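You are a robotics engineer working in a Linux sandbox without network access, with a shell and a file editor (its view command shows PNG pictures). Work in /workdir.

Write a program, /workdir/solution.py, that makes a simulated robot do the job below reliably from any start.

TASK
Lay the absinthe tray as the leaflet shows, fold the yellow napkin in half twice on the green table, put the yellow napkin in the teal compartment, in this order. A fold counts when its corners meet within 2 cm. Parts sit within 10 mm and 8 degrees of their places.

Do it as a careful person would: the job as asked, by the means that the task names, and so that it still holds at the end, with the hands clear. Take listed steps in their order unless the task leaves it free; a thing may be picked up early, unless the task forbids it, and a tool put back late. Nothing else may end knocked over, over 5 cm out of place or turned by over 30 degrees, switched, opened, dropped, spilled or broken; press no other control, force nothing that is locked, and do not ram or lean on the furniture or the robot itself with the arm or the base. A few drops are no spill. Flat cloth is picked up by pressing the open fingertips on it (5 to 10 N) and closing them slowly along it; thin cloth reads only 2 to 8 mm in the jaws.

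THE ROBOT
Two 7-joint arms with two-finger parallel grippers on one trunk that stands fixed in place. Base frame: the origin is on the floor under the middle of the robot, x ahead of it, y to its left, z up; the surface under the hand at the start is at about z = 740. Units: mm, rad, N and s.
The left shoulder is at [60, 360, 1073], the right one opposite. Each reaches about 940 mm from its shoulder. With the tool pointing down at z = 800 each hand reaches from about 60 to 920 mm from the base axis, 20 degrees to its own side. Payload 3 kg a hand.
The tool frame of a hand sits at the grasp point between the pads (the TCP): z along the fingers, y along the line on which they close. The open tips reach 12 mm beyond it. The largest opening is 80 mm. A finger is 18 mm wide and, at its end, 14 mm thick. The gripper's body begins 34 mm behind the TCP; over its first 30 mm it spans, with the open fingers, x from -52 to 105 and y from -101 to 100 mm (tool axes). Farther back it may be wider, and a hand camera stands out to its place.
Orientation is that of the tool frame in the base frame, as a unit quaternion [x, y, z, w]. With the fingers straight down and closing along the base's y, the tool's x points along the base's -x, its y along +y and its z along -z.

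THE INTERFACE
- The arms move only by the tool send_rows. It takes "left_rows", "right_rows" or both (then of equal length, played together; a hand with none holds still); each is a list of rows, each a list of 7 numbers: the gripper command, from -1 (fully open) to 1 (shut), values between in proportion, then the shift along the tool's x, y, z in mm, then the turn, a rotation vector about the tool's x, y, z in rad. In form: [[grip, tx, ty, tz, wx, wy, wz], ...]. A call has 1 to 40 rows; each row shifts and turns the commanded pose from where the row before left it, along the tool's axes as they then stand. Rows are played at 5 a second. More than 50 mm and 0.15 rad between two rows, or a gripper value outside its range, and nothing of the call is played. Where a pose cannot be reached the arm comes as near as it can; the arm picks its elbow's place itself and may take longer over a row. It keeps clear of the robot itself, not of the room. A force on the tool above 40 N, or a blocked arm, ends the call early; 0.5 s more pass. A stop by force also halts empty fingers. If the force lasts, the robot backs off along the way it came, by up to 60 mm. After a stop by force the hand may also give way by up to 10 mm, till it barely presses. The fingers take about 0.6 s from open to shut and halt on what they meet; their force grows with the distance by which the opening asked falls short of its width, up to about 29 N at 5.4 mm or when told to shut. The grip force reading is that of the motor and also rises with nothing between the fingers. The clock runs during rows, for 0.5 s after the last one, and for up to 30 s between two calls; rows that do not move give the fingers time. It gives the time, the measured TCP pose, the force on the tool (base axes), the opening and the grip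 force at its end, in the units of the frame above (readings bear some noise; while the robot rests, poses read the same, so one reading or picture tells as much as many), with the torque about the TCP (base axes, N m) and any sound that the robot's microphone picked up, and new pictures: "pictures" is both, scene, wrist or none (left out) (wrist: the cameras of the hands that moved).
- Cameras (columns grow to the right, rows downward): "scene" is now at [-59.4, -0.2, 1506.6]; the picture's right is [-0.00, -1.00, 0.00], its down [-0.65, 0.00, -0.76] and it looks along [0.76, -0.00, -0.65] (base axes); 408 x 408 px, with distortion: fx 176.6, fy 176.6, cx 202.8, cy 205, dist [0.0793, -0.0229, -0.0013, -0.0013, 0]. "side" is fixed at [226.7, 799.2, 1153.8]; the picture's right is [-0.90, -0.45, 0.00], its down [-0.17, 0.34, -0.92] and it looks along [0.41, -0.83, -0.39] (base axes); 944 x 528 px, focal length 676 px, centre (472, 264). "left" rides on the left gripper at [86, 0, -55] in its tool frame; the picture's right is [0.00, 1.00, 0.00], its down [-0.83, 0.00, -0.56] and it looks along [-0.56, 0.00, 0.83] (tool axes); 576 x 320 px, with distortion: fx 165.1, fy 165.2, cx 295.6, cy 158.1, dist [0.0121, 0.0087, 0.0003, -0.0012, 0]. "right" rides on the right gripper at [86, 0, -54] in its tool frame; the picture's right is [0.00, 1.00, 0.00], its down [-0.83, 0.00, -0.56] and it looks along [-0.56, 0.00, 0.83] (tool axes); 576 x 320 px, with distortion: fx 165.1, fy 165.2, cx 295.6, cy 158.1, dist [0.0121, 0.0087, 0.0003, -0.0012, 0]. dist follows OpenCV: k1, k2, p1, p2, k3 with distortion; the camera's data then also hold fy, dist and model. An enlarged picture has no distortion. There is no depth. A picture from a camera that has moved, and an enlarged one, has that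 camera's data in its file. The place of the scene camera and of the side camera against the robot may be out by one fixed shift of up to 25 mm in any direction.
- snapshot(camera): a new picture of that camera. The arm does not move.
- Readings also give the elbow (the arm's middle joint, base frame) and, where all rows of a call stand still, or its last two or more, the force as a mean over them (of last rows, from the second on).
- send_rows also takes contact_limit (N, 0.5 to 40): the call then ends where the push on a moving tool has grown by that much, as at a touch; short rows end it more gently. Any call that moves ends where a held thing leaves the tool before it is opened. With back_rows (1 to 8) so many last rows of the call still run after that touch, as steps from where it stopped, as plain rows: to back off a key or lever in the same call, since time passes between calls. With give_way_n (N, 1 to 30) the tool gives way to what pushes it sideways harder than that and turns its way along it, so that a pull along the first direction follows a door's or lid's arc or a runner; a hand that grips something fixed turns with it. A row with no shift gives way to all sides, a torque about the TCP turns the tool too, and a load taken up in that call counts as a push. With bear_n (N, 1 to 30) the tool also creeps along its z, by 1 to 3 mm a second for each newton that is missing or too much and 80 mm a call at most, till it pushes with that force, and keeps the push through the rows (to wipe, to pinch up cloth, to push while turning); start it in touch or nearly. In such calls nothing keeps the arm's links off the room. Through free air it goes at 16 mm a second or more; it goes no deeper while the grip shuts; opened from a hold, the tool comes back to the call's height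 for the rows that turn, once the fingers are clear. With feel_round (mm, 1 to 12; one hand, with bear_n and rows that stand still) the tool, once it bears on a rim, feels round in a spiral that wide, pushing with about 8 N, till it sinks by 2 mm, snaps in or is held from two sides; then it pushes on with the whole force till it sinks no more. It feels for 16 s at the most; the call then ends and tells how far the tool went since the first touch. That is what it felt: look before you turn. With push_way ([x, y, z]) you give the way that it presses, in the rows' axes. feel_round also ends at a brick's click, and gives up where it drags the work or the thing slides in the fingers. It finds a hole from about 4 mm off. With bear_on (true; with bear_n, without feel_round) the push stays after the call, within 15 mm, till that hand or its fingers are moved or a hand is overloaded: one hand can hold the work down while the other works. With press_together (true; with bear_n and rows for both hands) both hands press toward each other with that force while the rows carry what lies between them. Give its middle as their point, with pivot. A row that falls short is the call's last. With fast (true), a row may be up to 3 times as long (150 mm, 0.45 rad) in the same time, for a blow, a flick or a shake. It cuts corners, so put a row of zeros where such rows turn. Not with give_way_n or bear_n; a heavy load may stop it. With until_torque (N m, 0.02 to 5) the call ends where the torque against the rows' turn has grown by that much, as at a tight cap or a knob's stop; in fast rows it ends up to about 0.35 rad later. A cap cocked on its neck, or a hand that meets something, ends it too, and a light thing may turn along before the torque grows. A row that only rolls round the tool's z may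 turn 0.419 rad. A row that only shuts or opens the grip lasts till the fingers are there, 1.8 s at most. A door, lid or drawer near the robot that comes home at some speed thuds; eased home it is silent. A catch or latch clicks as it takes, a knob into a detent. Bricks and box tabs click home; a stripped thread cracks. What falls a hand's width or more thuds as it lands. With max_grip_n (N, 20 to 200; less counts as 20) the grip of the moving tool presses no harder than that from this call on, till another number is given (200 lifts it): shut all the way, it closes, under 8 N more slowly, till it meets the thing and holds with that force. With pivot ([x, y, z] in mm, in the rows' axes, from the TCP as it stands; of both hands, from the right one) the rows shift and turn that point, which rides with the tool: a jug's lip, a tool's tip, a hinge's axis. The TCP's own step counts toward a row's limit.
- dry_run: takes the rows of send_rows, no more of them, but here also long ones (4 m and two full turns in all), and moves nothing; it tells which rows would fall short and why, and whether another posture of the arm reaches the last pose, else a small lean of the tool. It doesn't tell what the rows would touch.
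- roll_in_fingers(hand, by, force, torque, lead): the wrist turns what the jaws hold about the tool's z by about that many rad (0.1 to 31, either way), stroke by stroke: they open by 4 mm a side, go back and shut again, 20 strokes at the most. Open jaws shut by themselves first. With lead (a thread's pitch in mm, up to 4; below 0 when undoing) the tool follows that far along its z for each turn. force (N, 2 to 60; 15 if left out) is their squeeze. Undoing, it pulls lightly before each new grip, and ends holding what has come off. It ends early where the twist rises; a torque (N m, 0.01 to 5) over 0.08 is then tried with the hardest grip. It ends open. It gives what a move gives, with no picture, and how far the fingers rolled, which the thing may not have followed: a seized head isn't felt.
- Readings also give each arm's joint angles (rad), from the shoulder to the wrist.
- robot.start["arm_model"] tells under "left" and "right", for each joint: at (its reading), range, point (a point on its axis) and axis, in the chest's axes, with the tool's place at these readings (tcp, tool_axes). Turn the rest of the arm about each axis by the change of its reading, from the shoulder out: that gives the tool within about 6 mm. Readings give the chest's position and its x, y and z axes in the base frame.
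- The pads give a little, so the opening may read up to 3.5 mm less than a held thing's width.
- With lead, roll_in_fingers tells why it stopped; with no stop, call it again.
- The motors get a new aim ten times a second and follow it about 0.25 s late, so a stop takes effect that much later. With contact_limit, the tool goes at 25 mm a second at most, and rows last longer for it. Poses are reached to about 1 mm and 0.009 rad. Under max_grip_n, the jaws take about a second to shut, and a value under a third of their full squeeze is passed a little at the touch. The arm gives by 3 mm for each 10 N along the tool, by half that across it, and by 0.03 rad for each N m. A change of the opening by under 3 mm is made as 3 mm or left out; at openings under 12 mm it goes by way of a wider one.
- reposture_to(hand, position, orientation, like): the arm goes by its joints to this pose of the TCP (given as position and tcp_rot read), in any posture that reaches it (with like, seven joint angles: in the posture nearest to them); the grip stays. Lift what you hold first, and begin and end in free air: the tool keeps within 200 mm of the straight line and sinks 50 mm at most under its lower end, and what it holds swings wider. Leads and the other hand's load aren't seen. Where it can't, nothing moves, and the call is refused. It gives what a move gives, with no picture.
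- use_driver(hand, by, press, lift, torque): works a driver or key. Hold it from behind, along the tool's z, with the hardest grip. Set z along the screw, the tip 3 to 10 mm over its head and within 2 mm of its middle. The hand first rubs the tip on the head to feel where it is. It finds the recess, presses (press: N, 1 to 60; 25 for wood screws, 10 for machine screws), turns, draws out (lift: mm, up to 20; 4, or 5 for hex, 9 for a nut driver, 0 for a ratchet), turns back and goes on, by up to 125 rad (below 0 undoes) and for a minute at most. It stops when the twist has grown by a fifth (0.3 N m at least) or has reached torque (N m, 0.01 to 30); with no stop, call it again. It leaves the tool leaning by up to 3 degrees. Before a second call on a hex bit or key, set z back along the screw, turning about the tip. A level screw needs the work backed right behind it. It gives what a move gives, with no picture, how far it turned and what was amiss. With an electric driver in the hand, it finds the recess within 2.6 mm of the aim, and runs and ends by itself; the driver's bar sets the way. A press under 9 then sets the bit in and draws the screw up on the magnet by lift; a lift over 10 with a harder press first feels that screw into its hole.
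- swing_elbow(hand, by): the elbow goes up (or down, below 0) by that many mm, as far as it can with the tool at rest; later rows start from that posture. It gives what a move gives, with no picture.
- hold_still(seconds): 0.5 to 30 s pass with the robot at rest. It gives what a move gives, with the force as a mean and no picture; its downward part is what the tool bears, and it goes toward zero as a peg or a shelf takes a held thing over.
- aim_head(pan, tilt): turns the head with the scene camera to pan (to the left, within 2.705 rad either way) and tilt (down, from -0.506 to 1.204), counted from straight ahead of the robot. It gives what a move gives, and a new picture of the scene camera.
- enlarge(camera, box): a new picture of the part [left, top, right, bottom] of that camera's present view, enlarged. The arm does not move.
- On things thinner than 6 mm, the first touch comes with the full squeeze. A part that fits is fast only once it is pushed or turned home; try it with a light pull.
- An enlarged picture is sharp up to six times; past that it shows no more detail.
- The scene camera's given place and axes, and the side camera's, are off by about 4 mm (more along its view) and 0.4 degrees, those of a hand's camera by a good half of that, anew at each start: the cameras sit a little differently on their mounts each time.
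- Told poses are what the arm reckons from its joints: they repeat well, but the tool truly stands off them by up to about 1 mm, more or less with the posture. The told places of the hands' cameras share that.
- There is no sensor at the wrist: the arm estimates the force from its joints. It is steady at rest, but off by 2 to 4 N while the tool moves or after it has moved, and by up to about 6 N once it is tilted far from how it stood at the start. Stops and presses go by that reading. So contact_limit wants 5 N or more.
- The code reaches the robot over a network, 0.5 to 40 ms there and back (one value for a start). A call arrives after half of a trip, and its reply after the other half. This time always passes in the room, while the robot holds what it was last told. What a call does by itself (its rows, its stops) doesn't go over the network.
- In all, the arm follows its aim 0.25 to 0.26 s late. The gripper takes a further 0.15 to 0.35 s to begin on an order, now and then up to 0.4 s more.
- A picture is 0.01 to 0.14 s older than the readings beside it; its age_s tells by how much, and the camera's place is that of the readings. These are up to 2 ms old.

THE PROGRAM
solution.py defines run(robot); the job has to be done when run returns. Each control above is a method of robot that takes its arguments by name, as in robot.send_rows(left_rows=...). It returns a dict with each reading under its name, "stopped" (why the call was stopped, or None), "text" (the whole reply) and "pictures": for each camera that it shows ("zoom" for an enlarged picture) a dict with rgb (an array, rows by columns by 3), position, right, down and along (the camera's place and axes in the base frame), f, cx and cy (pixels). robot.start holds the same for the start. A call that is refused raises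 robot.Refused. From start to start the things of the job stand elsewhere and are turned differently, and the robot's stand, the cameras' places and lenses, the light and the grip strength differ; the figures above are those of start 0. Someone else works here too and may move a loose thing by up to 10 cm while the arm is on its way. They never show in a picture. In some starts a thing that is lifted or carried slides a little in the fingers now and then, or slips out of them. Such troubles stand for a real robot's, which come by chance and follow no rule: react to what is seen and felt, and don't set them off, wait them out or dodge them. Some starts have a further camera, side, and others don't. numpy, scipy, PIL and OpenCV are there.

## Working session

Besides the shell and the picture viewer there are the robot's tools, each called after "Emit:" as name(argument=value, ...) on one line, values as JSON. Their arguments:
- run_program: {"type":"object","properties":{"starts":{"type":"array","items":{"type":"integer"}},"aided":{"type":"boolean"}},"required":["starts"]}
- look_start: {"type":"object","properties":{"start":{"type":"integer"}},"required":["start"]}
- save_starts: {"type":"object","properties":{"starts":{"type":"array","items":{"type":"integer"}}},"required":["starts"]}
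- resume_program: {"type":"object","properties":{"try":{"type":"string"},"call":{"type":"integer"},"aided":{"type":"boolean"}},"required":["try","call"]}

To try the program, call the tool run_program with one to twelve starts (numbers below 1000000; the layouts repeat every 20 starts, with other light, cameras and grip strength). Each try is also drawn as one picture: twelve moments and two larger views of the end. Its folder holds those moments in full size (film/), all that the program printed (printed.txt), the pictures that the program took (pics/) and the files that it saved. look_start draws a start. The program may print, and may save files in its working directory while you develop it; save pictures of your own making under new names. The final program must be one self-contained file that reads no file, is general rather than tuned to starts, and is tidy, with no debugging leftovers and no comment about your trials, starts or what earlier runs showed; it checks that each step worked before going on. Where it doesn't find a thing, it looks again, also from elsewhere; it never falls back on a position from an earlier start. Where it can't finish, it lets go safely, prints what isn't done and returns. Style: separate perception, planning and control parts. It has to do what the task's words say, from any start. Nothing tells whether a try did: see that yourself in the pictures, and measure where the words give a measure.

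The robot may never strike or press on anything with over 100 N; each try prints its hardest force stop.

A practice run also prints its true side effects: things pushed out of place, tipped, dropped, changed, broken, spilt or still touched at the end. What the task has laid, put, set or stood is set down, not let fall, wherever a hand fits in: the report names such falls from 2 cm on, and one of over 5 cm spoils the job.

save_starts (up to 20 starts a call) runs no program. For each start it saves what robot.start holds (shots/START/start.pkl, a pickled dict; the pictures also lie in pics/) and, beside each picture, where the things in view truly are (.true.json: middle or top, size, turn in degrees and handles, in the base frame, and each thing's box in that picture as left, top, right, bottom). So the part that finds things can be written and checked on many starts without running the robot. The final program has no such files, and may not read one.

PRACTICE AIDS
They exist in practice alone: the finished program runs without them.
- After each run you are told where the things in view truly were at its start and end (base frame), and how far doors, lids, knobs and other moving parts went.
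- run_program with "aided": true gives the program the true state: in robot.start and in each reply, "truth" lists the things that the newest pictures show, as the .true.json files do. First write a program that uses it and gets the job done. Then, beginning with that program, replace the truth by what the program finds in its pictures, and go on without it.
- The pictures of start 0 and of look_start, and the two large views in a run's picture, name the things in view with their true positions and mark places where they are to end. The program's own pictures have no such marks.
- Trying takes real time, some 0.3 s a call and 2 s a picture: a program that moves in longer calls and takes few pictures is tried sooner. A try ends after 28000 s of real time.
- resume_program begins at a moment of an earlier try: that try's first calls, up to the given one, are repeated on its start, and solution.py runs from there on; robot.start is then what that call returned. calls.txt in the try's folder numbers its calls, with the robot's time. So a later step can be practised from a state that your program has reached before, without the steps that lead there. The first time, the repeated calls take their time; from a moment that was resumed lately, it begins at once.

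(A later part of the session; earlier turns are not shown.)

```bash
cd /workdir; cat src/0_head.py src/1_geometry.py src/3_planning.py
```

```text
"""Lay the absinthe tray, fold the napkin twice and put it in the teal compartment.

Units are mm and rad. A pose is [x, y, z, yaw, pitch, roll] of a tool in the base frame, with
all angles zero for fingers down and the camera toward the robot. A frame is [x, y, z, yaw] of
an upright thing, taken at the middle of its foot.
"""
import itertools
import math
from collections import namedtuple

import cv2
import numpy as np
from scipy import ndimage, optimize
from scipy.spatial.transform import Rotation

# ======================================================================== the things

HANDS = ('left', 'right')
SIDE = {'left': 1, 'right': -1}
OTHER = {'left': 'right', 'right': 'left'}
UP = np.array([0.0, 0.0, 1.0])
DEG = math.pi / 180

TABLE = 740.0
PARTS = ('carafe', 'saucer', 'glass', 'spoon', 'cube')  # in the leaflet's order
HEIGHT = {'carafe': 108, 'saucer': 18, 'glass': 127, 'spoon': 4, 'cube': 16, 'rest': 18}
SYMMETRY = {'carafe': 24, 'saucer': 24, 'glass': 24, 'spoon': 1, 'cube': 4}

# In the tray's frame y points to the end with the rings; in the spoon's, x points to its tip.
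SMALL_RING = (60.0, 105.5, 6.0)
LARGE_RING = (-41.5, 105.5, 6.0)
COMPARTMENT = (0.0, -66.0, 6.0)
SAUCER_FLOOR = 5.0
BLADE_MIDDLE = 24.6
BLADE_TOP = 2.0

# Upright prisms that enclose each thing: x, y, half length, half width, rounding, top.
SOLIDS = {
    'table': [(350, 0, 350, 2000, 0, 0)],
    'carafe': [(0, 0, 0, 0, 27, 80), (0, 0, 0, 0, 17, 108)],
    'saucer': [(0, 0, 0, 0, 55, 18)],
    'glass': [(0, 0, 0, 0, 37, 127)],
    'spoon': [(-42, 0, 33, 5, 1, 4), (33, 0, 27, 4, 16, 4)],
    'cube': [(0, 0, 8, 8, 0, 16)],
    'rest': [(0, 0, 120, 25, 0, 18)],
    'tray': [(0, 0, 107, 172, 0, 6), (104.5, 0, 3, 172, 0, 22), (-104.5, 0, 3, 172, 0, 22),
             (0, 169.5, 107, 3, 0, 22), (0, -169.5, 107, 3, 0, 22), (0, 38, 107, 4, 0, 22)],
    'leaflet': [(100 + s / 2, 0, 100 - s / 2, 212, 0, 1.75 * (s + 25)) for s in range(0, 150, 25)],
}


class Trouble(Exception):
    """A step went wrong in a way that another look and another try may mend."""


class Unfinished(Exception):
    """A step could not be done."""


# ======================================================================== geometry

def unit(vector):
    return np.asarray(vector, float) / np.linalg.norm(vector)


def heading(angle):
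    return np.array([math.cos(angle), math.sin(angle), 0.0])


def bearing(vector):
    return math.atan2(vector[1], vector[0])


def wrap(angle, period=2 * math.pi):
    return (angle + period / 2) % period - period / 2


def distance(a, b):
    """Distance as seen from above."""
    return math.hypot(a[0] - b[0], a[1] - b[1])


def pose_at(point, yaw=0.0, pitch=0.0, roll=0.0):
    return np.array([*point[:3], yaw, pitch, roll], float)


def shifted(pose, by):
    moved = np.array(pose, float)
    moved[..., :3] += by
    return moved


def placed(frame, local):
    """Points, frames or poses given in a thing's frame, in the base frame."""
    local = np.asarray(local, float)
    cos, sin = math.cos(frame[3]), math.sin(frame[3])
    world = local.copy()
    world[..., 0] = cos * local[..., 0] - sin * local[..., 1]
    world[..., 1] = sin * local[..., 0] + cos * local[..., 1]
    world[..., :4] += np.asarray(frame)[:min(4, local.shape[-1])]
    return world


def seen_from(frame, world):
    """The inverse of placed."""
    local = np.array(world, float)
    local[..., :3] -= frame[:3]
    return placed((0, 0, 0, -frame[3]), local)


def tool_axes(poses):
    """Rotation matrices of poses. Pitch leans the hand to its camera, roll to its +y side."""
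    angles = np.asarray(poses)[..., 3:6]
    turns = Rotation.from_euler('ZYX', angles.reshape(-1, 3) * [1, -1, 1] + [0, math.pi, 0])
    return turns.as_matrix().reshape(angles.shape[:-1] + (3, 3))


def shoulder(hand):
    return np.array([60.0, 360.0 * SIDE[hand], 1073.0])


def wrist_twist(hand, poses):
    """How far the last joint stands from the middle of its range."""
    arm = poses[..., :3] - shoulder(hand)
    return poses[..., 3] - np.arctan2(arm[..., 1], arm[..., 0]) + SIDE[hand] * math.pi / 4


def wound(hand, poses):
    """The same poses, with whole turns added so that the yaw lies in the wrist's range."""
    poses = np.array(poses, float)
    twist = wrist_twist(hand, poses)
    poses[..., 3] += wrap(twist) - twist
    return poses


def divided(poses, counts):
    """The points of a broken line after its first, with each leg cut into so many steps."""
    return np.concatenate([np.linspace(a, b, n + 1)[1:]
                           for a, b, n in zip(poses, poses[1:], counts)])


def step_counts(poses, step, turn):
    legs = np.diff(poses, axis=0)
    need = np.maximum(np.linalg.norm(legs[:, :3], axis=1) / step,
                      np.abs(legs[:, 3:6]).sum(axis=1) / turn)
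    return np.maximum(1, np.ceil(need)).astype(int)


def ring(radius, z, count):
    angles = np.linspace(0, 2 * math.pi, count, endpoint=False)
    return np.stack([radius * np.cos(angles), radius * np.sin(angles), np.full(count, z)], axis=1)


def lattice(*ranges):
    return np.array(list(itertools.product(*ranges)), float)


# ======================================================================== planning

Grip = namedtuple('Grip', 'opening release narrowest widest')
Transfer = namedtuple('Transfer', 'cost name hand grasp release spin spot')

GRIPS = {
    'carafe': Grip(60, 56, 20, 34),
    'saucer': Grip(30, 20, 1.5, 12),
    'glass': Grip(80, 80, 60, 76),
    'spoon': Grip(30, 24, 5, 15),
    'cube': Grip(36, 26, 11, 21),
}
IMPOSSIBLE = 1000.0

HAND_BODY = np.concatenate([
    lattice((-28, 0, 28), np.linspace(-102, 102, 13), (-34,)),
    lattice((-30, 30), np.linspace(-102, 102, 9), (-70, -115)),
    lattice((0,), (-102, 106), (-70, -120)),
    lattice((74, 109), (-14, 14), (-48, -80)),
    lattice((55,), (0,), (-75,)),
    lattice((-37, 37), (-88,), (-150,)),
    ring(46, -145, 8), ring(50, -180, 8)])
WRIST_RADIUS = 70
UPPER_ARM, FOREARM = 326.6, 392.8


def finger_points(opening):
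    half = opening / 2
    side = np.concatenate([lattice((-9, 9), (half, half + 14), (12,)),
                           lattice((-9, 9), (half + 15,), (-6,)),
                           lattice((-10, 10), (half + 26,), (-28,))])
    return np.concatenate([side, side * [1, -1, 1]])


def outline_points(name):
    """Points round the foot of a part's prisms, in its own frame."""
    return np.concatenate([
        (lattice((-length, 0, length), (-width, width), (0,))[:, None]
         + ring(rounding, 0, 12) + [x, y, 0]).reshape(-1, 3).round(1)
        for x, y, length, width, rounding, _ in SOLIDS[name]])


def load_points(name, held):
    """The same points in the frame of a tool that has the given pose in the part's frame."""
    return (outline_points(name) - held[:3]) @ tool_axes(held)


def wrist_centres(hand, poses):
    along = tool_axes(poses)[..., 2]
    hub = poses[..., :3] - 207 * along
    inward = shoulder(hand) - hub
    inward -= along * np.sum(inward * along, axis=-1, keepdims=True)
    return hub + 88 * inward / np.linalg.norm(inward, axis=-1, keepdims=True)


def penalty(room, least, ample):
    """Nothing with ample room, growing as the room shrinks, prohibitive below the least."""
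    return 4 * (np.maximum(0, ample - room) / (ample - least)) ** 2 + IMPOSSIBLE * (room < least)


def strain(hand, poses):
    """The cost of poses near the limits of the arm, taken with its elbow up."""
    arm = wrist_centres(hand, poses) - shoulder(hand)
    stretch = np.linalg.norm(arm, axis=-1)
    twist = np.abs(wrist_twist(hand, poses))
    cosine = (FOREARM ** 2 + stretch ** 2 - UPPER_ARM ** 2) / (2 * FOREARM * stretch)
    forearm_dip = np.arccos(np.minimum(cosine, 1)) - np.arcsin(arm[..., 2] / stretch) + 12 * DEG
    along = tool_axes(poses)[..., 2]
    outward = np.sum(along[..., :2] * arm[..., :2], axis=-1) / np.hypot(arm[..., 0], arm[..., 1])
    bend = np.arctan2(-along[..., 2], outward) - forearm_dip
    return (penalty(719 - stretch, 4, 30) + penalty(stretch, 150, 260) + penalty(bend, -0.45, 0.05)
            + penalty(164 * DEG - twist, 8 * DEG, 40 * DEG) + 0.1 * twist)


def within_reach(hand, pose):
    """The pose, leaned toward the shoulder no more than the arm needs."""
    away = bearing(pose[:3] - shoulder(hand)) - pose[3]
    for lean in np.arange(0, 36, 4) * DEG:
        leaned = wound(hand, pose + lean * np.array([0, 0, 0, 0, math.cos(away), -math.sin(away)]))
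        if np.linalg.norm(wrist_centres(hand, leaned) - shoulder(hand)) < 705:
            break
    return leaned


def pinch_pose(point, depth, yaw=0.0, pitch=0.0, roll=0.0):
    """The pose whose pads hold the point so far beyond the TCP."""
    pose = pose_at(point, yaw, pitch, roll)
    return shifted(pose, -depth * tool_axes(pose)[:, 2])


def grasps(name, on_rest, to_table):
    """The ways to hold a part: pose to take it, pose to let it go (in its frame), and cost."""
    if name == 'saucer':
        # Held by its sloping wall it hangs askew, so the hand leans out to level it.
        for side, pitch, roll in itertools.product((1, -1), (0, -12, 12), (36, 29, 22)):
            take = pinch_pose((0, 48 * side, 10), 12, 0, pitch * DEG, 22 * DEG * side)
            sin, cos, askew = math.sin(roll * DEG), math.cos(roll * DEG), (51 - roll) * DEG
            height = 52.9 * cos - 28.2 * sin + 37 * math.sin(askew) + 9 * math.cos(askew)
            leave = pose_at((take[0], 54 * side, height), 0, pitch * DEG, roll * DEG * side)
            yield take, leave, abs(pitch) / 4 + (36 - roll) / 4
        return
    point, depth, tip_gap = {'carafe': ((0, 0, 92), 0, 0), 'glass': ((0, 0, 118), 0, 0),
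                             'spoon': ((-40, 0, 2), 7.5, 1), 'cube': ((0, 0, 10), 5, 3)}[name]
    for yaw in (math.pi, 0) if name == 'spoon' else (0,):
        for pitch in np.array([0, 10, -10, 20, -20, 28, -28]) * DEG:
            deep = pinch_pose(point, depth, yaw, pitch)
            lowest = tip_gap + 12 * math.cos(pitch) + 9 * abs(math.sin(pitch))
            shallow = shifted(deep, UP * max(0, lowest - deep[2]))
            take, leave = deep if on_rest else shallow, shallow if to_table or not on_rest else deep
            yield take, leave, (pitch / (14 * DEG)) ** 2 + (name == 'spoon' and yaw == 0)


def spins(count):
    return np.arange(count) * 2 * math.pi / count


def spun(frame, spin):
    return np.asarray(frame) + [0, 0, 0, spin]


class Linkage:
    """The joints of one arm, which follows a path with the least motion of them."""

    TWISTING = np.array([0, 0, 1, 0, 0.6, 0, 0])
    CAUTION = np.array([2.5, 1, 2.5, 0.2, 2.5, 1, 1])

    def __init__(self, hand, start):
        model, chest = start['arm_model'][hand], np.array(start['chest position'])
        self.hand, self.rest = hand, np.array(model['at'])
        self.points, self.tcp = model['point'] + chest, model['tcp'] + chest
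        self.axes = np.array([unit(axis) for axis in model['axis']])
        self.tool, (self.low, self.high) = np.array(model['tool_axes']).T, np.array(model['range']).T

    def forward(self, angles):
        """The tool's place and axes, and the Jacobian (in metres)."""
        turn, shift, points, axes = np.eye(3), np.zeros(3), [], []
        joints = Rotation.from_rotvec(self.axes * (angles - self.rest)[:, None]).as_matrix()
        for point, axis, joint in zip(self.points, self.axes, joints):
            points.append(turn @ point + shift)
            axes.append(turn @ axis)
            shift, turn = shift + turn @ (point - joint @ point), turn @ joint
        tcp = turn @ self.tcp + shift
        return tcp, turn @ self.tool, np.hstack([np.cross(axes, tcp - points) / 1000, axes]).T

    def stepped(self, angles, place, axes):
        """The angles one step nearer to a pose, and the way they can change under a still tool."""
        here, turned, jacobian = self.forward(angles)
        error = np.append((place - here) / 1000, cv2.Rodrigues(axes @ turned.T)[0])
        left, gains, right = np.linalg.svd(jacobian)
        step = error @ left * gains / (gains ** 2 + 1e-4) @ right[:6]
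        return angles + step / max(1, np.abs(step).max() / 0.3), right[6]

    def unwinding(self, angles, place, axes):
        """The postures on the way to the least twisted one for a pose."""
        postures = []
        for _ in range(120):
            before, (angles, free) = angles, self.stepped(angles, place, axes)
            push = np.exp(4 * (angles - self.high)) - np.exp(4 * (self.low - angles))
            angles = angles - free * np.clip(0.4 * free @ (angles * self.TWISTING + 2 * push),
                                             -0.06, 0.06)
            postures.append(angles)
            if np.abs(angles - before).max() < 0.006:
                break
        return postures

    def natural(self, pose):
        way, side = bearing(pose[:3] - shoulder(self.hand)), SIDE[self.hand]
        guess = np.array([-side * way, 0.3, 0, 2.0, 0, 0.8, side * (pose[3] - way)])
        return self.unwinding(guess, pose[:3], tool_axes(pose))[-1]

    def rehearsal(self, angles, path):
        """The cost of coming near the ends of the joints along a path."""
        path = np.array(path)
        path, leeway = divided(path, step_counts(path, 30, 0.1)), math.inf
        for pose, axes in zip(path, tool_axes(path)):
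            for _ in range(2):
                angles, _ = self.stepped(angles, pose[:3], axes)
            room = np.minimum(angles - self.low, self.high - angles) / self.CAUTION
            leeway = min(leeway, room.min())
        return penalty(max(leeway, 0.04), 0.04, 0.3) + 40 * (leeway < 0.04)


class Planner:
    """Chooses grasps and routes among the things of the scene, a dict of frames by name."""

    def __init__(self, scene, linkages):
        self.scene, self.linkages = scene, linkages

    def goal(self, name):
        """Where a part belongs, on the part under it as that stands now."""
        scene, yaw = self.scene, self.scene['tray'][3]
        if name in ('carafe', 'saucer'):
            return placed(scene['tray'], (*(SMALL_RING if name == 'carafe' else LARGE_RING), 0))
        if name == 'glass':
            return np.array([*scene['saucer'][:3] + UP * SAUCER_FLOOR, yaw])
        rim = [*scene['glass'][:3] + UP * HEIGHT['glass'], yaw]
        return placed(rim, (-BLADE_MIDDLE, 0, 0, 0) if name == 'spoon' else (0, 0, BLADE_TOP, 0))

    def misfit(self, name):
        """How far a part is from its goal: in place, in height and in turn."""
        frame, goal = self.scene[name], self.goal(name)
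        turn = wrap(frame[3] - goal[3], 2 * math.pi / SYMMETRY[name])
        return distance(frame, goal), abs(frame[2] - goal[2]), abs(turn) * (SYMMETRY[name] < 24)

    def prisms(self, points, skip):
        """For each prism near the points: their distances beside it and over its top."""
        low, high = points[..., :2].reshape(-1, 2).min(0), points[..., :2].reshape(-1, 2).max(0)
        for name, frame in self.scene.items():
            outside = np.linalg.norm(np.clip(frame[:2], low, high) - frame[:2])
            if name in skip or (outside > 400 and name != 'table'):
                continue
            local = seen_from(frame, points)
            for x, y, length, width, rounding, top in SOLIDS[name]:
                dx, dy = np.abs(local[..., 0] - x) - length, np.abs(local[..., 1] - y) - width
                beside = (np.hypot(np.maximum(dx, 0), np.maximum(dy, 0))
                          + np.minimum(np.maximum(dx, dy), 0) - rounding)
                yield beside, local[..., 2] - top

    def gaps(self, points, skip=()):
        """For each prism near the points: their distances from it."""
        for beside, over in self.prisms(points, skip):
            yield (np.hypot(np.maximum(beside, 0), np.maximum(over, 0))
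                   + np.minimum(np.maximum(beside, over), 0))

    @staticmethod
    def hand_points(hand, poses, tool_points):
        """The wrist, then the given points of the tool, at each of the poses."""
        points = poses[:, None, :3] + np.einsum('kij,nj->kni', tool_axes(poses), tool_points)
        return np.concatenate([wrist_centres(hand, poses)[:, None], points], axis=1)

    def crowding(self, hand, poses, opening, skip=()):
        """The cost of poses that bring the hand close to things."""
        points = self.hand_points(hand, poses, np.concatenate([HAND_BODY, finger_points(opening)]))
        cost, body = np.zeros(len(poses)), len(HAND_BODY) + 1
        for gap in self.gaps(points, skip):
            gap[:, 0] -= WRIST_RADIUS
            cost += penalty(gap[:, :body].min(axis=1), 3, 28)
            cost += penalty(gap[:, body:].min(axis=1), -1, 7)
        return cost

    def best_spins(self, hand, frame, local, turns, opening, skip):
        """Costs and turns about a thing's axis for a pose in its frame: a few good, unlike ones."""
        poses = wound(hand, [placed(spun(frame, turn), local) for turn in turns])
        cost = np.maximum(strain(hand, poses), strain(hand, shifted(poses, UP * 60)))
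        if cost.min() < IMPOSSIBLE:
            cost += self.crowding(hand, poses, opening, skip)
        chosen = []
        while cost.min() < IMPOSSIBLE and len(chosen) < 3:
            chosen.append((cost.min(), turns[cost.argmin()]))
            cost[np.abs(wrap(turns - chosen[-1][1])) < 40 * DEG] = IMPOSSIBLE
        return chosen

    def release_pose(self, move, held):
        target = self.goal(move.name) if move.spot is None else move.spot
        return wound(move.hand, placed(spun(target, move.spin), held))

    def carrying_cost(self, move):
        linkage = self.linkages[move.hand]
        start = shifted(wound(move.hand, placed(self.scene[move.name], move.grasp)), UP * 50)
        end = self.release_pose(move, move.release)
        path = self.route(move.hand, start, shifted(end, UP * 35), linkage.natural(start), 30,
                          load_points(move.name, move.release), (move.name,))
        return linkage.rehearsal(linkage.natural(start), [*path, end, shifted(end, UP * 90)])

    def transfer(self, name, spot=None, bound=IMPOSSIBLE):
        """The best way for one hand to bring a part to its goal, or to a spot on the table."""
        frame, grip, turns = self.scene[name], GRIPS[name], spins(SYMMETRY[name])
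        target = self.goal(name) if spot is None else spot
        on_rest = name == 'spoon' and frame[2] > TABLE + 10
        ways, options, best = grasps(name, on_rest, spot is not None), [], None
        for hand, (take, leave, cost) in itertools.product(HANDS, ways):
            takes = self.best_spins(hand, frame, take, turns, grip.opening,
                                    (name, 'rest') if on_rest else (name,))
            leaves = takes and self.best_spins(hand, target, leave, turns, grip.release, (name,))
            options += [Transfer(cost + taking + leaving, name, hand, placed((0, 0, 0, turn), take),
                                 leave, spin, spot)
                        for (taking, turn), (leaving, spin) in itertools.product(takes, leaves)]
        for option in sorted(options, key=lambda option: option.cost)[:12]:
            if option.cost < bound - 0.5:
                option = option._replace(cost=option.cost + self.carrying_cost(option))
                if option.cost < bound:
                    best, bound = option, option.cost
        return best

    def free_spots(self, name, napkin):
        """Clear spots that both arms reach, the most promising first."""
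        front, frame, goal = self.scene['table'][0], self.scene[name], self.goal(name)
        size = np.linalg.norm(outline_points(name), axis=1).max()
        spots = lattice(np.arange(front + size + 35, 760, 30), np.arange(-300, 301, 30), (TABLE,))
        cost = sum(np.linalg.norm(spots[:, :2] - end[:2], axis=1) for end in (frame, goal)) / 150
        for hand in HANDS:
            cost += penalty(830 - np.linalg.norm(spots[:, :2] - shoulder(hand)[:2], axis=1), 0, 90)
        for beside, over in self.prisms(spots, (name, 'table')):
            cost += penalty(beside - size, 8, 40 if over[0] > -30 else 110)
        inside = np.array([cv2.pointPolygonTest(napkin[:, :2].astype('f4'), tuple(spot[:2]), True)
                           for spot in spots])
        cost += 1.5 * (inside > 0) + 4 * (np.abs(inside) < size + 12)
        spots[:, 2] += inside > 0
        return [spots[i] for i in np.argsort(cost)[:4] if cost[i] < IMPOSSIBLE]

    def next_transfer(self, name, napkin):
        """Straight to the goal if one hand does that with ease, else to where the other takes over."""
        best = self.transfer(name)
        if best and best.cost < 12:
            return best
        bound = best.cost - 6 if best else IMPOSSIBLE
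        turns = spins(8) if name == 'spoon' else [self.scene['tray'][3]]
        for point, turn in itertools.product(self.free_spots(name, napkin), turns):
            spot = np.array([*point, turn])
            first = self.transfer(name, spot, bound)
            second = first and Planner({**self.scene, name: spot}, self.linkages).transfer(
                name, bound=bound - first.cost)
            if second:
                best, bound = first, first.cost + second.cost
        if best is None:
            raise Trouble(f'no way to bring the {name} to its place')
        return best

    def route(self, hand, start, goal, angles, opening, load=(), skip=()):
        """Poses from start to goal that keep the hand and its load (tool points) off all things."""
        tool = np.concatenate([HAND_BODY, finger_points(opening), np.reshape(load, (-1, 3))])
        middle, best = (start + goal) / 2, (math.inf, None)
        detours = [np.zeros(3), *ring(90, 0, 6), *ring(190, 0, 8)]
        for detour, share in itertools.product(detours, (0.5, 0.1, 0.9)):
            via = shifted(middle, detour)
            via[3:] = start[3:] + share * (goal[3:] - start[3:])
            corners = np.array([start, via, goal])
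            path = np.vstack([start, divided(corners, step_counts(corners, 30, 0.14))])
            rise = np.zeros(len(path))
            for beside, over in self.prisms(self.hand_points(hand, path, tool), skip):
                beside[:, 0] -= WRIST_RADIUS
                over[:, 0] -= WRIST_RADIUS
                rise = np.maximum(rise, np.where(beside < 24, 16 - over, 0).max(axis=1))
            height = path[:, 2] + ndimage.maximum_filter1d(rise, 3)
            path[:, 2] = np.minimum(np.maximum.accumulate(height),
                                    np.maximum.accumulate(height[::-1])[::-1])
            climb = path[:, 2].max() - max(start[2], goal[2])
            effort = strain(hand, path).max() - strain(hand, np.array([start, goal])).max()
            cost = len(path) * 0.3 + climb / (12 if len(load) else 40) + max(0, effort)
            if cost < best[0]:
                path = np.vstack([path, goal])
                winding = self.linkages[hand].rehearsal(angles, [start, *path])
                best = min(best, (cost + winding, path), key=lambda option: option[0])
                if climb < 15 and effort + winding < 1:
                    break
        return best[1]
```

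```bash
cd /workdir; cat src/3b_cloth_planning.py src/4_control.py
```

```text
def pair_paths(frames, holds):
    """Both hands ride as one body: the paths of poses in its frame along a list of frames."""
    paths = {}
    for hand, hold in holds.items():
        path = np.array([placed(frame, hold) for frame in frames])
        path[:, 3] += wound(hand, path[0])[3] - path[0, 3]
        paths[hand] = list(path)
    return paths


class ClothPlanner:
    """Where the hands go for each fold, and for taking the folded napkin to the tray.

    A fold is made by pinching the crease at both ends, lifting it till both halves hang, and
    laying them down again. The two creases lie at 45 degrees to the table's front edge, so
    that the loose corners end up pointing to that edge, where they can be taken together.
    """

    FIRST_WAY, SECOND_WAY = -45 * DEG, 45 * DEG
    FIRST_LAYING = [(-180, 0, 172, 0), (-180, 0, 140, 0), (-120, 0, 97, 0), (0, 0, 6, 0)]
    SECOND_LAYING = [(-210, -30, 185, 0), (-210, -30, 140, 0), (-200, -30, 130, 0),
                     (-105, -15, 55, 0), (-45, -6, 8, 0), (0, 0, 8, 0)]
    TRAY_LAYING = [(-185, 0, 230), (-185, 0, 190), (-140, 0, 150), (-50, 0, 60), (0, 0, 8)]
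    HANGING = np.array([(x * width, y, z) for z, width in ((60, 70), (100, 108), (150, 60), (205, 0))
                        for x in (-1, 0, 1) for y in (-20, 20)], float)

    def __init__(self, planner):
        self.planner, self.scene = planner, planner.scene

    def hand_cost(self, paths, opening):
        return sum((strain(hand, np.array(path))
                    + self.planner.crowding(hand, np.array(path), opening, ('table',))).max()
                   for hand, path in paths.items())

    def cloth_cost(self, points, skip=('table',)):
        return sum(8 * (max(0, 35 - gap.min()) / 35) ** 2 for gap in self.planner.gaps(points, skip))

    @staticmethod
    def side_pinches(corners):
        """The frame of the first crease, and the hands on its ends."""
        near_left, near_right, far_right, far_left = corners
        way = bearing(far_left - near_left + far_right - near_right)
        frame = np.array([*corners.mean(axis=0)[:2], TABLE + 13, way])
        holds = {}
        for hand, middle in zip(HANDS, ((near_left + far_left) / 2, (near_right + far_right) / 2)):
            x, y, _ = seen_from(frame, middle)
            holds[hand] = pose_at((x, y - 20 * SIDE[hand], 0), -SIDE[hand] * math.pi / 2)
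        return frame, holds

    def room_making(self, corners):
        """How far to the left the flat napkin has to slide for both hands to fit over its sides."""
        frame, holds = self.side_pinches(corners)
        slides = np.arange(-150, 151, 30)
        costs = [self.hand_cost(pair_paths([placed(frame, (0, slide, 0, 0))], holds), 60)
                 + self.cloth_cost(corners + [0, slide, 2]) * (slide != 0)
                 + 2 * (slide != 0) + abs(slide) / 100 for slide in slides]
        if min(costs) >= IMPOSSIBLE:
            raise Unfinished('there is no room to take the napkin')
        return slides[np.argmin(costs)]

    @staticmethod
    def crease_pinches(strip):
        """The hands across a strip, whose frame lies mid on its open edges, x to the crease."""
        return {'left': wound('left', placed(strip, (3, -1, 0, 0, 15 * DEG, 0))),
                'right': wound('right', placed(strip, (128, -1, 0, math.pi, 15 * DEG, 0)))}

    def lane(self, x, z, way, laying, holds, postures, cost_of):
        """The frames of a laying, where it keeps best off the things on either side."""
        nearest, options = self.scene['table'][0] + x, []
        for end in lattice(nearest + np.arange(0, 121, 40), range(-200, 201, 20), (z,), (way,)):
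            detour = abs(end[1] + 25) / 100 + (end[0] - nearest) / 80 + max(0, 540 - end[0]) / 40
            options.append((cost_of(end) + detour, placed(end, laying)))
        bound, best = IMPOSSIBLE, None
        for cost, frames in sorted(options, key=lambda option: option[0]):
            if cost < bound:
                paths = pair_paths(frames, holds)
                cost += self.hand_cost(paths, 30) + sum(
                    self.planner.linkages[hand].rehearsal(angles, [pose, *paths[hand]])
                    for hand, (pose, angles) in postures.items())
                if cost < bound:
                    bound, best = cost, frames
        if best is None:
            raise Unfinished('there is no room to fold the napkin')
        return best

    def first_laying(self, holds, postures):
        def cost_of(end):
            strip = placed(end, (-130, 0, 2, 0))
            pinches = {hand: [pose] for hand, pose in self.crease_pinches(strip).items()}
            return (self.hand_cost(pinches, 60)
                    + self.cloth_cost(placed(end, lattice(range(-200, 26, 25), (-155, 155), (-8,)))))
        return self.lane(204, TABLE + 13, self.FIRST_WAY, self.FIRST_LAYING, holds, postures, cost_of)

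    def second_laying(self, holds, postures):
        def cost_of(end):
            closed = placed(end, (0, -80, 0))
            pushes = [pose_at(closed - [x, 0, 0]) for x in (0, 90)]
            clamp = pose_at((self.scene['table'][0], closed[1], TABLE + 15), math.pi / 2, 0, 0.4)
            return (self.hand_cost({'right': [*pushes, clamp]}, 44)
                    + self.cloth_cost(placed(end, lattice(range(-225, 1, 25), (-115, 85), (-10,)))))
        return self.lane(198, TABLE + 15.5, self.SECOND_WAY, self.SECOND_LAYING, holds, postures, cost_of)

    def edge_clamp(self, tip, lean):
        """Paths that bring one finger under the corners that overhang the table, and shut on them."""
        front, wide = self.scene['table'][0], 80
        overhang, deep = front - tip[0], min(28, wide * math.sin(lean) - 9)
        out = max(8, overhang + 2 - deep * math.tan(lean))

        def lower_tip(before, z, opening):
            pose = pinch_pose((front - before, tip[1], TABLE + z), 12, math.pi / 2, 0, lean)
            return np.append(shifted(pose, -tool_axes(pose)[:, 1] * max(opening, 4) / 2), opening)

        under = lower_tip(max(out, overhang + 10), -deep, wide)
        above = shifted(under, (30, 0, 160))
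        above[5] /= 2
        closing = [lower_tip(out, -deep, wide), lower_tip(max(6, out - 8), -0.35 * deep, wide),
                   lower_tip(8, 1, wide - 10), lower_tip(6, 6, 16), lower_tip(6, 6, 0)]
        return [above, shifted(under, UP * 50), under], closing

    @staticmethod
    def peeling(clamp):
        """From the clamp up and over the table, till the napkin hangs."""
        return [shifted([*clamp[:5], clamp[5] * lean], by) for by, lean in (
            ((3, 0, 30), 1), ((40, 0, 110), 0.55), ((110, 0, 200), 0.15), ((150, 0, 250), 0))]

    def tray_laying(self):
        """The right hand's path along the best diagonal of the compartment, and that diagonal."""
        tray, options = self.scene['tray'], []
        for way, flip in itertools.product(tray[3] + spins(4) + math.pi / 4, (1, -1)):
            end = np.array([*placed(tray, COMPARTMENT) + 52 * heading(way) + UP * 14, way])
            path = np.array([within_reach('right', placed(end, (*point, flip * math.pi / 2, 0, 0)))
                             for point in self.TRAY_LAYING])
            path[:, 3] = np.unwrap(path[:, 3])
            dense = divided(path, step_counts(path, 30, 1))
            cloth = self.planner.hand_points('right', path[:2] * [1, 1, 1, 1, 0, 0], self.HANGING)
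            lying = placed(end, lattice((-52,), (-106, 106), (20, 60)))
            cost = (self.hand_cost({'right': [path[0], *dense, shifted(path[-1], 25 * heading(way) + UP * 60)]}, 36)
                    + 3 * self.cloth_cost(np.vstack([*cloth[:, 1:], lying]), ('table', 'tray'))
                    + 5 * np.abs(path[:, 4:]).max() + 0.5 * (flip > 0))
            options.append((cost, list(path), way))
        cost, path, way = min(options, key=lambda option: option[0])
        if cost >= IMPOSSIBLE:
            raise Trouble('no way to lay the napkin in the compartment')
        return path, heading(way)


# ======================================================================== control

class Arms:
    """Turns paths into rows. A path is a list of poses, each with or without a jaw opening."""

    def __init__(self, robot):
        self.robot = robot
        self.reading = robot.start
        self.asked = {hand: self.opening(hand) for hand in HANDS}
        self.linkages = {hand: Linkage(hand, robot.start) for hand in HANDS}

    def pose(self, hand):
        turn = Rotation.from_quat(self.reading[hand + '_tcp_rot']) * Rotation.from_euler('y', math.pi)
        angles = turn.as_euler('ZYX') * [1, -1, -1]
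        return wound(hand, [*self.reading[hand + '_position'], *angles])

    def opening(self, hand):
        return self.reading[hand + '_opening']

    def angles(self, hand):
        return np.array(self.reading[hand + '_joint angles'])

    def play(self, paths, step=45, turn=0.14, jaw_step=80, rest=0, **options):
        """Plays the paths of one or both hands in step; returns why they were stopped, or None."""
        lines = {}
        for hand, path in paths.items():
            line = [np.append(self.pose(hand), self.asked[hand])]
            for pose in path:
                line.append(np.append(pose, line[-1][6])[:7])
            lines[hand] = np.array(line)
        counts = np.max([np.maximum(step_counts(line, step, turn),
                                    np.ceil(np.abs(np.diff(line[:, 6])) / jaw_step).astype(int))
                         for line in lines.values()], axis=0)
        rows = {hand: self.rows(np.vstack([line[0], divided(line, counts), *[line[-1]] * rest]))
                for hand, line in lines.items()}
        for first in range(0, counts.sum() + rest, 40):
            chunk = {hand + '_rows': rows[hand][first:first + 40] for hand in rows}
            self.reading = self.robot.send_rows(**chunk, **options)
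            for hand in rows:
                self.asked[hand] = 40 * (1 - chunk[hand + '_rows'][-1][0])
            if self.reading['stopped']:
                return self.reading['stopped']
        return None

    @staticmethod
    def rows(line):
        axes = tool_axes(line)
        shifts = np.einsum('kji,kj->ki', axes[:-1], np.diff(line[:, :3], axis=0))
        turns = Rotation.from_matrix(np.einsum('kji,kjl->kil', axes[:-1], axes[1:])).as_rotvec()
        return np.column_stack([np.clip(1 - line[1:, 6] / 40, -1, 1), shifts, turns]).tolist()

    def move(self, paths, slack=5, **options):
        """As play, for moves that have to arrive."""
        stopped = self.play(paths, **options)
        if stopped:
            raise Trouble(stopped)
        for hand, path in paths.items():
            if np.linalg.norm(self.pose(hand)[:3] - path[-1][:3]) > slack:
                raise Trouble(f'the {hand} hand fell short')

    def nudge(self, shifts, **options):
        return self.play({hand: [shifted(self.pose(hand), by)] for hand, by in shifts.items()},
                         **options)

    def jaws(self, hands, opening, jaw_step=80, rest=2, **options):
        """Opens or shuts the fingers in place; a first touch may end a call, so it is repeated."""
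        for _ in range(3):
            if not self.play({hand: [np.append(self.pose(hand), opening)] for hand in hands},
                             jaw_step=jaw_step, rest=rest, **options):
                break

    def wait(self, hands, rows, **options):
        self.nudge({hand: np.zeros(3) for hand in hands}, rest=rows - 1, **options)

    def press(self, hand, force, touch):
        """Presses down with a force, which the arm's give of about 2 N per mm tells best."""
        start = self.pose(hand)[2]
        depth = start - touch + 0.8
        self.nudge({hand: -UP * depth}, step=3, rest=2)
        given = depth - (start - self.pose(hand)[2])
        self.nudge({hand: -UP * (force / 2 - given)}, rest=2)

    def reposture(self, hand, pose, like):
        try:
            self.reading = self.robot.reposture_to(
                hand=hand, position=pose[:3].tolist(), like=like.tolist(),
                orientation=Rotation.from_matrix(tool_axes(pose)).as_quat().tolist())
        except self.robot.Refused:
            return False
        return True

    def unwind(self, hand, stride=0.3):
        """Long moves wind an arm toward the ends of its joints; this takes the twist out."""
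        pose, reached, linkage = self.pose(hand), self.angles(hand), self.linkages[hand]
        for posture in linkage.unwinding(reached, *linkage.forward(reached)[:2]):
            if np.abs(posture - reached).max() > stride:
                reached = posture
                if not self.reposture(hand, pose, posture):
                    break

    def can_follow(self, hand, path):
        line = np.array([np.append(self.pose(hand), 80), *path])
        reply = self.robot.dry_run(**{hand + '_rows': self.rows(line)})
        return 'fall short' not in reply['text']
```

```bash
cd /workdir; cat src/5_task.py src/6_cloth.py; cat dev/b_aided.sh
```

```text
# ======================================================================== the job

def parking(hand):
    return pose_at((380, 540 * SIDE[hand], 1050))


class Worker:
    """What all steps share: the arms, the eyes and what is known of the scene."""

    def __init__(self, robot):
        self.arms = Arms(robot)
        self.eyes = Eyes(robot, self.arms)
        self.scene = self.eyes.scene
        self.planner = Planner(self.scene, self.arms.linkages)

    def travel(self, hand, pose, opening=None, load=(), skip=(), **options):
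        """Takes a hand to a pose by a clear route; the jaws change only once it is there."""
        self.arms.unwind(hand)
        start = self.arms.pose(hand)
        path = list(self.planner.route(hand, start, wound(hand, pose), self.arms.angles(hand),
                                       self.arms.opening(hand), load, skip))
        if opening is not None:
            path.append(np.append(path[-1], opening))
        self.arms.move({hand: path}, turn=0.145, rest=1, **options)
        self.arms.unwind(hand)

    def park(self, *hands):
        for hand in hands:
            if np.linalg.norm(self.arms.pose(hand)[:3] - parking(hand)[:3]) > 20:
                self.travel(hand, parking(hand))

    def withdraw(self):
        """Lifts both empty hands straight out from among the things."""
        for hand in HANDS:
            pose = self.arms.pose(hand)
            if pose[2] < 930:
                self.arms.play({hand: [shifted(pose, UP * 30),
                                       within_reach(hand, shifted(pose, UP * (940 - pose[2])))]},
                               step=25)

    def survey(self, offset=0):
        """Looks over the whole table from above the height of all things on it."""
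        arms, views = self.arms, []
        arms.play({hand: [np.append(shifted(arms.pose(hand), UP * (1060 - arms.pose(hand)[2])), 80)]
                   for hand in HANDS})
        for x in (400, 560, 720):
            stations = {hand: pose_at((x + offset, y + offset, 1060), 0, -19 * DEG)
                        for hand, y in zip(HANDS, (270, -290))}
            arms.play({hand: [pose] for hand, pose in stations.items()}, rest=1)
            views += [self.eyes.overview(hand) for hand in HANDS]
        self.eyes.take_stock(views)

    def persist(self, what, step, tries):
        """Repeats a step until it reports that it is done, looking anew after each trouble."""
        for attempt in range(tries):
            try:
                if step():
                    return
            except Trouble as trouble:
                print(f'{what}: {trouble}; looking again')
                self.withdraw()
                self.survey(offset=(-30, 30, 0)[attempt % 3])
        raise Unfinished(what)


class TrayLayer:
    """Puts the parts on the tray."""

    def __init__(self, worker):
        self.worker, self.arms, self.eyes = worker, worker.arms, worker.eyes
        self.scene, self.planner = worker.scene, worker.planner

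    def lay(self, name):
        """One transfer toward the goal; True once the part is seen in its place."""
        move = self.planner.next_transfer(name, self.eyes.napkin)
        self.worker.park(OTHER[move.hand])
        if not self.approach(move):
            return False
        self.pick(move)
        self.put(move)
        place, height, turn = self.planner.misfit(name)
        return place < 6 and height < 8 and turn < 5 * DEG

    def grasp_pose(self, move):
        return wound(move.hand, placed(self.scene[move.name], move.grasp))

    def approach(self, move):
        """Comes down over the part, looking on the way; False if it has to be planned anew."""
        name, hand, grip = move.name, move.hand, GRIPS[move.name]
        over_top = HEIGHT[name] + 14 - move.grasp[2]
        planned = self.scene[name].copy()
        for height in (110, 25, 25, 25):
            before = self.scene[name].copy()
            hover = shifted(self.grasp_pose(move), UP * (over_top + height))
            if height > 50:
                self.worker.travel(hand, within_reach(hand, hover), grip.opening)
            else:
                self.arms.move({hand: [hover]}, step=30, rest=1)
            now = self.eyes.find(hand, name, 300 if height > 50 else 150)
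            if distance(planned, now) > 12 or abs(wrap(now[3] - planned[3])) > 12 * DEG:
                break
            if height < 50 and distance(before, now) < 3.5:
                return True
        return False

    def pick(self, move):
        name, hand, arms = move.name, move.hand, self.arms
        grasp = self.grasp_pose(move)
        arms.move({hand: [shifted(grasp, UP * (HEIGHT[name] + 22 - move.grasp[2]))]}, step=10)
        arms.play({hand: [grasp]}, step=5, contact_limit=6)
        if arms.pose(hand)[2] > grasp[2] + 4:
            arms.play({hand: [grasp]}, step=3, contact_limit=6)
        if arms.pose(hand)[2] > grasp[2] + 4:
            raise Trouble(f'the fingers met something over the {name}')
        arms.jaws([hand], 0, jaw_step=6)
        self.check_hold(move)

    def check_hold(self, move):
        grip = GRIPS[move.name]
        if not grip.narrowest <= self.arms.opening(move.hand) <= grip.widest:
            raise Trouble(f'the {move.name} is not in the fingers')

    def put(self, move):
        name, hand, arms = move.name, move.hand, self.arms
        held, lift = move.release, 70 if name == 'saucer' else 30
        load = load_points(name, held)
        try:
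            arms.move({hand: [shifted(arms.pose(hand), UP * lift)]}, step=10)
            self.check_hold(move)
            self.worker.travel(hand, shifted(self.planner.release_pose(move, held), UP * 35), load=load,
                               skip=(name,), step=30)
            self.check_hold(move)
            held = self.eyes.before_setting_down(hand, name, held, move.spot is None)
            release = self.planner.release_pose(move, held)
            arms.move({hand: [shifted(release, UP * 22)]}, step=10)
            self.check_hold(move)
        except Trouble:
            self.set_down_here(hand)
            raise
        self.lower(hand, release)
        self.eyes.dev(hand, name, 'down')
        arms.jaws([hand], GRIPS[name].release, jaw_step=4)
        self.scene[name] = spun(self.planner.goal(name) if move.spot is None else move.spot,
                                move.spin)
        away = shifted(release, -tool_axes(release)[:, 2] * 22 if name == 'saucer' else UP * 22)
        arms.move({hand: [away]}, step=5)
        hover = shifted(away, UP * (HEIGHT[name] + 60 - held[2]))
        arms.play({hand: [np.append(within_reach(hand, hover), 60)]}, step=25, rest=1)
        self.eyes.find(hand, name, 200)

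    def lower(self, hand, pose):
        self.arms.play({hand: [pose]}, step=3, contact_limit=5)
        if self.arms.pose(hand)[2] > pose[2] + 2:
            self.arms.play({hand: [pose]}, step=2, contact_limit=5)

    def set_down_here(self, hand):
        """Lowers whatever the fingers still hold until it rests, and lets it go."""
        if self.arms.opening(hand) > 1.5:
            pose = self.arms.pose(hand)
            self.lower(hand, shifted(pose, UP * (TABLE + 16 - pose[2])))
            self.arms.jaws([hand], min(80, self.arms.opening(hand) + 20), jaw_step=4)


class NapkinFolder:
    """Folds the napkin twice and takes it to the tray."""

    def __init__(self, worker):
        self.worker, self.arms, self.eyes = worker, worker.arms, worker.eyes
        self.scene, self.planner = worker.scene, ClothPlanner(worker.planner)
        self.middle = None

    def look_from_above(self, hand, point, yaw, height):
        """Sets a hand's camera straight over a point."""
        pose = pose_at(point + UP * height, yaw, -19 * DEG)
        self.worker.park(OTHER[hand])
        self.worker.travel(hand, within_reach(hand, shifted(pose, -tool_axes(pose) @ (86, 0, -55))), 80)

    def holds(self, way):
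        """The frame midway between the hands, and their poses in it."""
        poses = {hand: self.arms.pose(hand) for hand in HANDS}
        frame = np.array([*(poses['left'] + poses['right'])[:3] / 2, way])
        return frame, {hand: seen_from(frame, pose) for hand, pose in poses.items()}

    def postures(self):
        return {hand: (self.arms.pose(hand), self.arms.angles(hand)) for hand in HANDS}

    def carry(self, frames, holds, **options):
        self.arms.move(pair_paths(frames, holds), slack=12, **options)

    def let_go(self):
        self.arms.jaws(HANDS, 30, jaw_step=15, rest=0)
        self.arms.nudge({hand: UP * 60 for hand in HANDS})
        self.arms.nudge({hand: UP * 120 for hand in HANDS})

    def check_pinches(self, least):
        """Lets the cloth down again unless each hand has enough of it."""
        if any(self.arms.opening(hand) < thickness for hand, thickness in least.items()):
            self.arms.nudge({hand: UP * (TABLE + 18 - self.arms.pose(hand)[2]) for hand in HANDS},
                            step=10)
            self.let_go()
            return False
        return True

    def slide_flat(self, corners, slide):
        """Draws the flat napkin sideways under the open fingertips."""
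        arms, hand = self.arms, 'left' if slide > 0 else 'right'
        frame, holds = self.planner.side_pinches(corners)
        pose = wound(hand, placed(frame, holds[hand]))
        self.worker.park(OTHER[hand])
        self.worker.travel(hand, shifted(pose, UP * 50), 80)
        arms.move({hand: [shifted(pose, UP * 6)]}, step=25, rest=2)
        arms.press(hand, 5, TABLE + 13.5)
        arms.nudge({hand: slide * heading(frame[3] + math.pi / 2)}, step=8, bear_n=5)
        arms.nudge({hand: UP * 80}, step=20)
        self.eyes.napkin = corners + [0, slide, 0]

    def fold_first(self):
        arms = self.arms
        self.look_from_above('left', self.eyes.napkin.mean(axis=0), 0, 380)
        corners = self.eyes.flat_napkin('left', self.eyes.napkin.mean(axis=0))
        slide = self.planner.room_making(corners)
        if slide:
            self.slide_flat(corners, slide)
            return False
        frame, holds = self.planner.side_pinches(corners)
        for hand, path in pair_paths([shifted(frame, UP * 190)], holds).items():
            self.worker.travel(hand, path[0], 60)
        frame, holds = self.planner.side_pinches(self.eyes.napkin_sides(corners))
        laying = self.planner.first_laying(holds, self.postures())
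        self.carry([shifted(frame, UP * 50), shifted(frame, UP * 4)], holds, step=30)
        arms.wait(HANDS, 6, bear_n=7)
        arms.jaws(HANDS, 0, jaw_step=4, rest=0, bear_n=7)
        arms.wait(HANDS, 3)
        frame, holds = self.holds(frame[3])
        arms.nudge({hand: UP * 30 for hand in HANDS}, step=15)
        self.eyes.corners('pinch1')
        if not self.check_pinches({'left': 0.5, 'right': 0.5}):
            return False
        hanging = shifted(frame, UP * 172)
        self.carry([hanging], holds, step=15)
        self.carry([(hanging + laying[0]) / 2, laying[0]], holds, step=20, turn=0.08, rest=3)
        self.carry(laying[1:], holds, step=15)
        self.let_go()
        self.middle = placed(laying[-1], (-55, 0, -18))
        return True

    def pinch_crease(self, strip):
        """Pinches up a ridge at the open edges, then takes that ridge at the first crease too."""
        arms, pinches = self.arms, self.planner.crease_pinches(strip)
        across = heading(strip[3])
        self.worker.travel('left', shifted(pinches['left'], UP * 150 - 60 * across), 60)
        self.worker.travel('right', shifted(pinches['right'], UP * 150 + 40 * across), 46)
        for heights in ((60, 82), (24, 46), (19, 41)):
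            arms.move({hand: [shifted(pinches[hand], UP * z)] for hand, z in zip(HANDS, heights)},
                      step=30, rest=2 * (heights[0] < 20))
        arms.press('left', 7, TABLE + 15.2)
        arms.jaws(['left'], 0, jaw_step=4, rest=3)
        arms.nudge({'left': UP * 28.5}, step=10, rest=2)
        arms.nudge({'right': -UP * 22}, step=11, rest=2)
        arms.press('right', 3, TABLE + 15.6)
        arms.jaws(['right'], 0, jaw_step=4, rest=3)
        arms.nudge({'right': UP * 1.5})
        height = arms.pose('right')[2] + 25 - strip[2]
        arms.play({hand: [shifted(pose, UP * height)] for hand, pose in pinches.items()}, step=10)

    def fold_second(self):
        arms = self.arms
        self.look_from_above('left', self.middle, -45 * DEG, 260)
        strip = self.eyes.strip('left', self.middle)
        self.pinch_crease(strip)
        self.eyes.corners('pinch2')
        if not self.check_pinches({'left': 2.3, 'right': 1.5}):
            return False
        way, across = strip[3] + math.pi / 2, heading(strip[3])
        frame, holds = self.holds(way)
        hanging = placed(frame, (-20, 0, TABLE + 190.5 - frame[2], 0))
        self.carry([hanging], holds, step=15, rest=2)
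        arms.nudge({'left': -12 * across, 'right': 12 * across}, step=1, contact_limit=5)
        frame, holds = self.holds(way)
        laying = self.planner.second_laying(holds, self.postures())
        self.carry(laying[:1], holds, step=20, turn=0.07, rest=3)
        loose = placed(laying[-1], (-150, 70, -22))
        self.eyes.headshot(loose, 200, 'hang')
        for tries_left in (1, 0):
            self.carry(laying[1:], holds, step=15)
            if self.eyes.corner_spread(loose) < 16 or not tries_left:
                break
            self.carry([shifted(laying[3], UP * 45), shifted(laying[0], 55 * heading(way)), laying[0]],
                       holds, step=25, rest=3)
        self.let_go()
        self.middle = placed(laying[-1], (-75, -5, -18))
        return True

    def push_to_edge(self):
        """Slides the folded napkin, by its closed corner, till the loose corners overhang."""
        arms, front = self.arms, self.scene['table'][0]
        self.look_from_above('right', self.middle - [30, 0, 0], 0, 300)
        loose, closed = self.eyes.folded('right', self.middle - [30, 0, 0])
        back = unit((closed - loose) * [1, 1, 0])
        pose = pose_at((*closed[:2], TABLE + 13.5), bearing(back))
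        self.worker.travel('right', shifted(pose, 8 * back + UP * 50), 44)
        arms.move({'right': [shifted(pose, 8 * back + UP * 8)]}, step=25)
        arms.move({'right': [shifted(pose, 8 * back)]}, step=4)
        offset = loose - self.eyes.loose_corners_from_head(loose)
        pose = shifted(pose, -13 * back)
        for _ in range(4):
            missing = (loose[0] - front + 36) / back[0]
            if missing < 3:
                break
            pose = shifted(pose, -missing * back)
            arms.move({'right': [pose]}, step=8)
            loose = self.eyes.loose_corners_from_head(loose - missing * back) + offset
        arms.move({'right': [shifted(pose, 15 * back), shifted(pose, 15 * back + UP * 100)]}, step=20)
        self.middle = (loose + pose[:3]) / 2
        return loose

    def clamp(self, loose):
        """Takes all four loose corners at the table's edge; False if some are missed."""
        arms, front = self.arms, self.scene['table'][0]
        self.worker.travel('right', pose_at((front + 25, loose[1], TABLE + 150), math.pi / 2), 80)
        tip = self.eyes.overhang('right', loose)
        for lean in np.array([32, 27, 22, 19]) * DEG:
            approach, closing = self.planner.edge_clamp(tip, lean)
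            if arms.can_follow('right', approach + closing):
                break
        else:
            raise Unfinished('the napkin cannot be reached at the edge of the table')
        arms.move({'right': approach}, step=25)
        arms.play({'right': closing}, step=4, jaw_step=6)
        arms.jaws(['right'], 0, rest=4)
        log('clamp lean %.0f' % (lean / DEG), 'open', arms.opening('right'))
        if arms.opening('right') > 2.5:
            return True
        arms.play({'right': closing[::-1] + approach[::-1]}, step=10, jaw_step=10)
        return False

    def stow(self):
        arms = self.arms
        if not self.clamp(self.push_to_edge()):
            return False
        path, way = self.planner.tray_laying()
        log('tray laying', seen_from(self.scene['tray'], path[-1]), path[0])
        arms.move({'right': self.planner.peeling(arms.pose('right'))}, step=15, rest=2)
        self.worker.travel('right', path[0], load=self.planner.HANGING, step=25)
        arms.wait(['right'], 3)
        self.eyes.headshot(path[0][:3] - UP * 100, 320, 'hangX')
        arms.move({'right': path[1:]}, step=15, slack=10)
        arms.jaws(['right'], 36, jaw_step=12, rest=0)
        arms.move({'right': [shifted(path[-1], 12 * way + UP * 12),
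                             shifted(path[-1], 25 * way + UP * 60)]}, step=10, slack=10)
        middle = placed(self.scene['tray'], COMPARTMENT)
        self.look_from_above('right', middle, 0, 300)
        return self.eyes.napkin_in_tray('right', middle)


def run(robot):
    worker = Worker(robot)
    layer, folder = TrayLayer(worker), NapkinFolder(worker)
    try:
        worker.survey()
        for name in PARTS:
            worker.persist(f'the {name} is not laid', lambda: layer.lay(name), 10)
        worker.persist('the napkin is not folded', folder.fold_first, 5)
        worker.persist('the napkin is folded only once', folder.fold_second, 3)
        worker.persist('the napkin is not in the compartment', folder.stow, 3)
    except Unfinished as what:
        print('Not done:', what)
    worker.withdraw()
#!/bin/bash
cd /workdir; cat src/0_head.py src/1_geometry.py dev/aided_eyes.py src/3_planning.py src/3b_cloth_planning.py src/4_control.py src/5_task.py src/6_cloth.py dev/trace.py "$@" > solution.py
```

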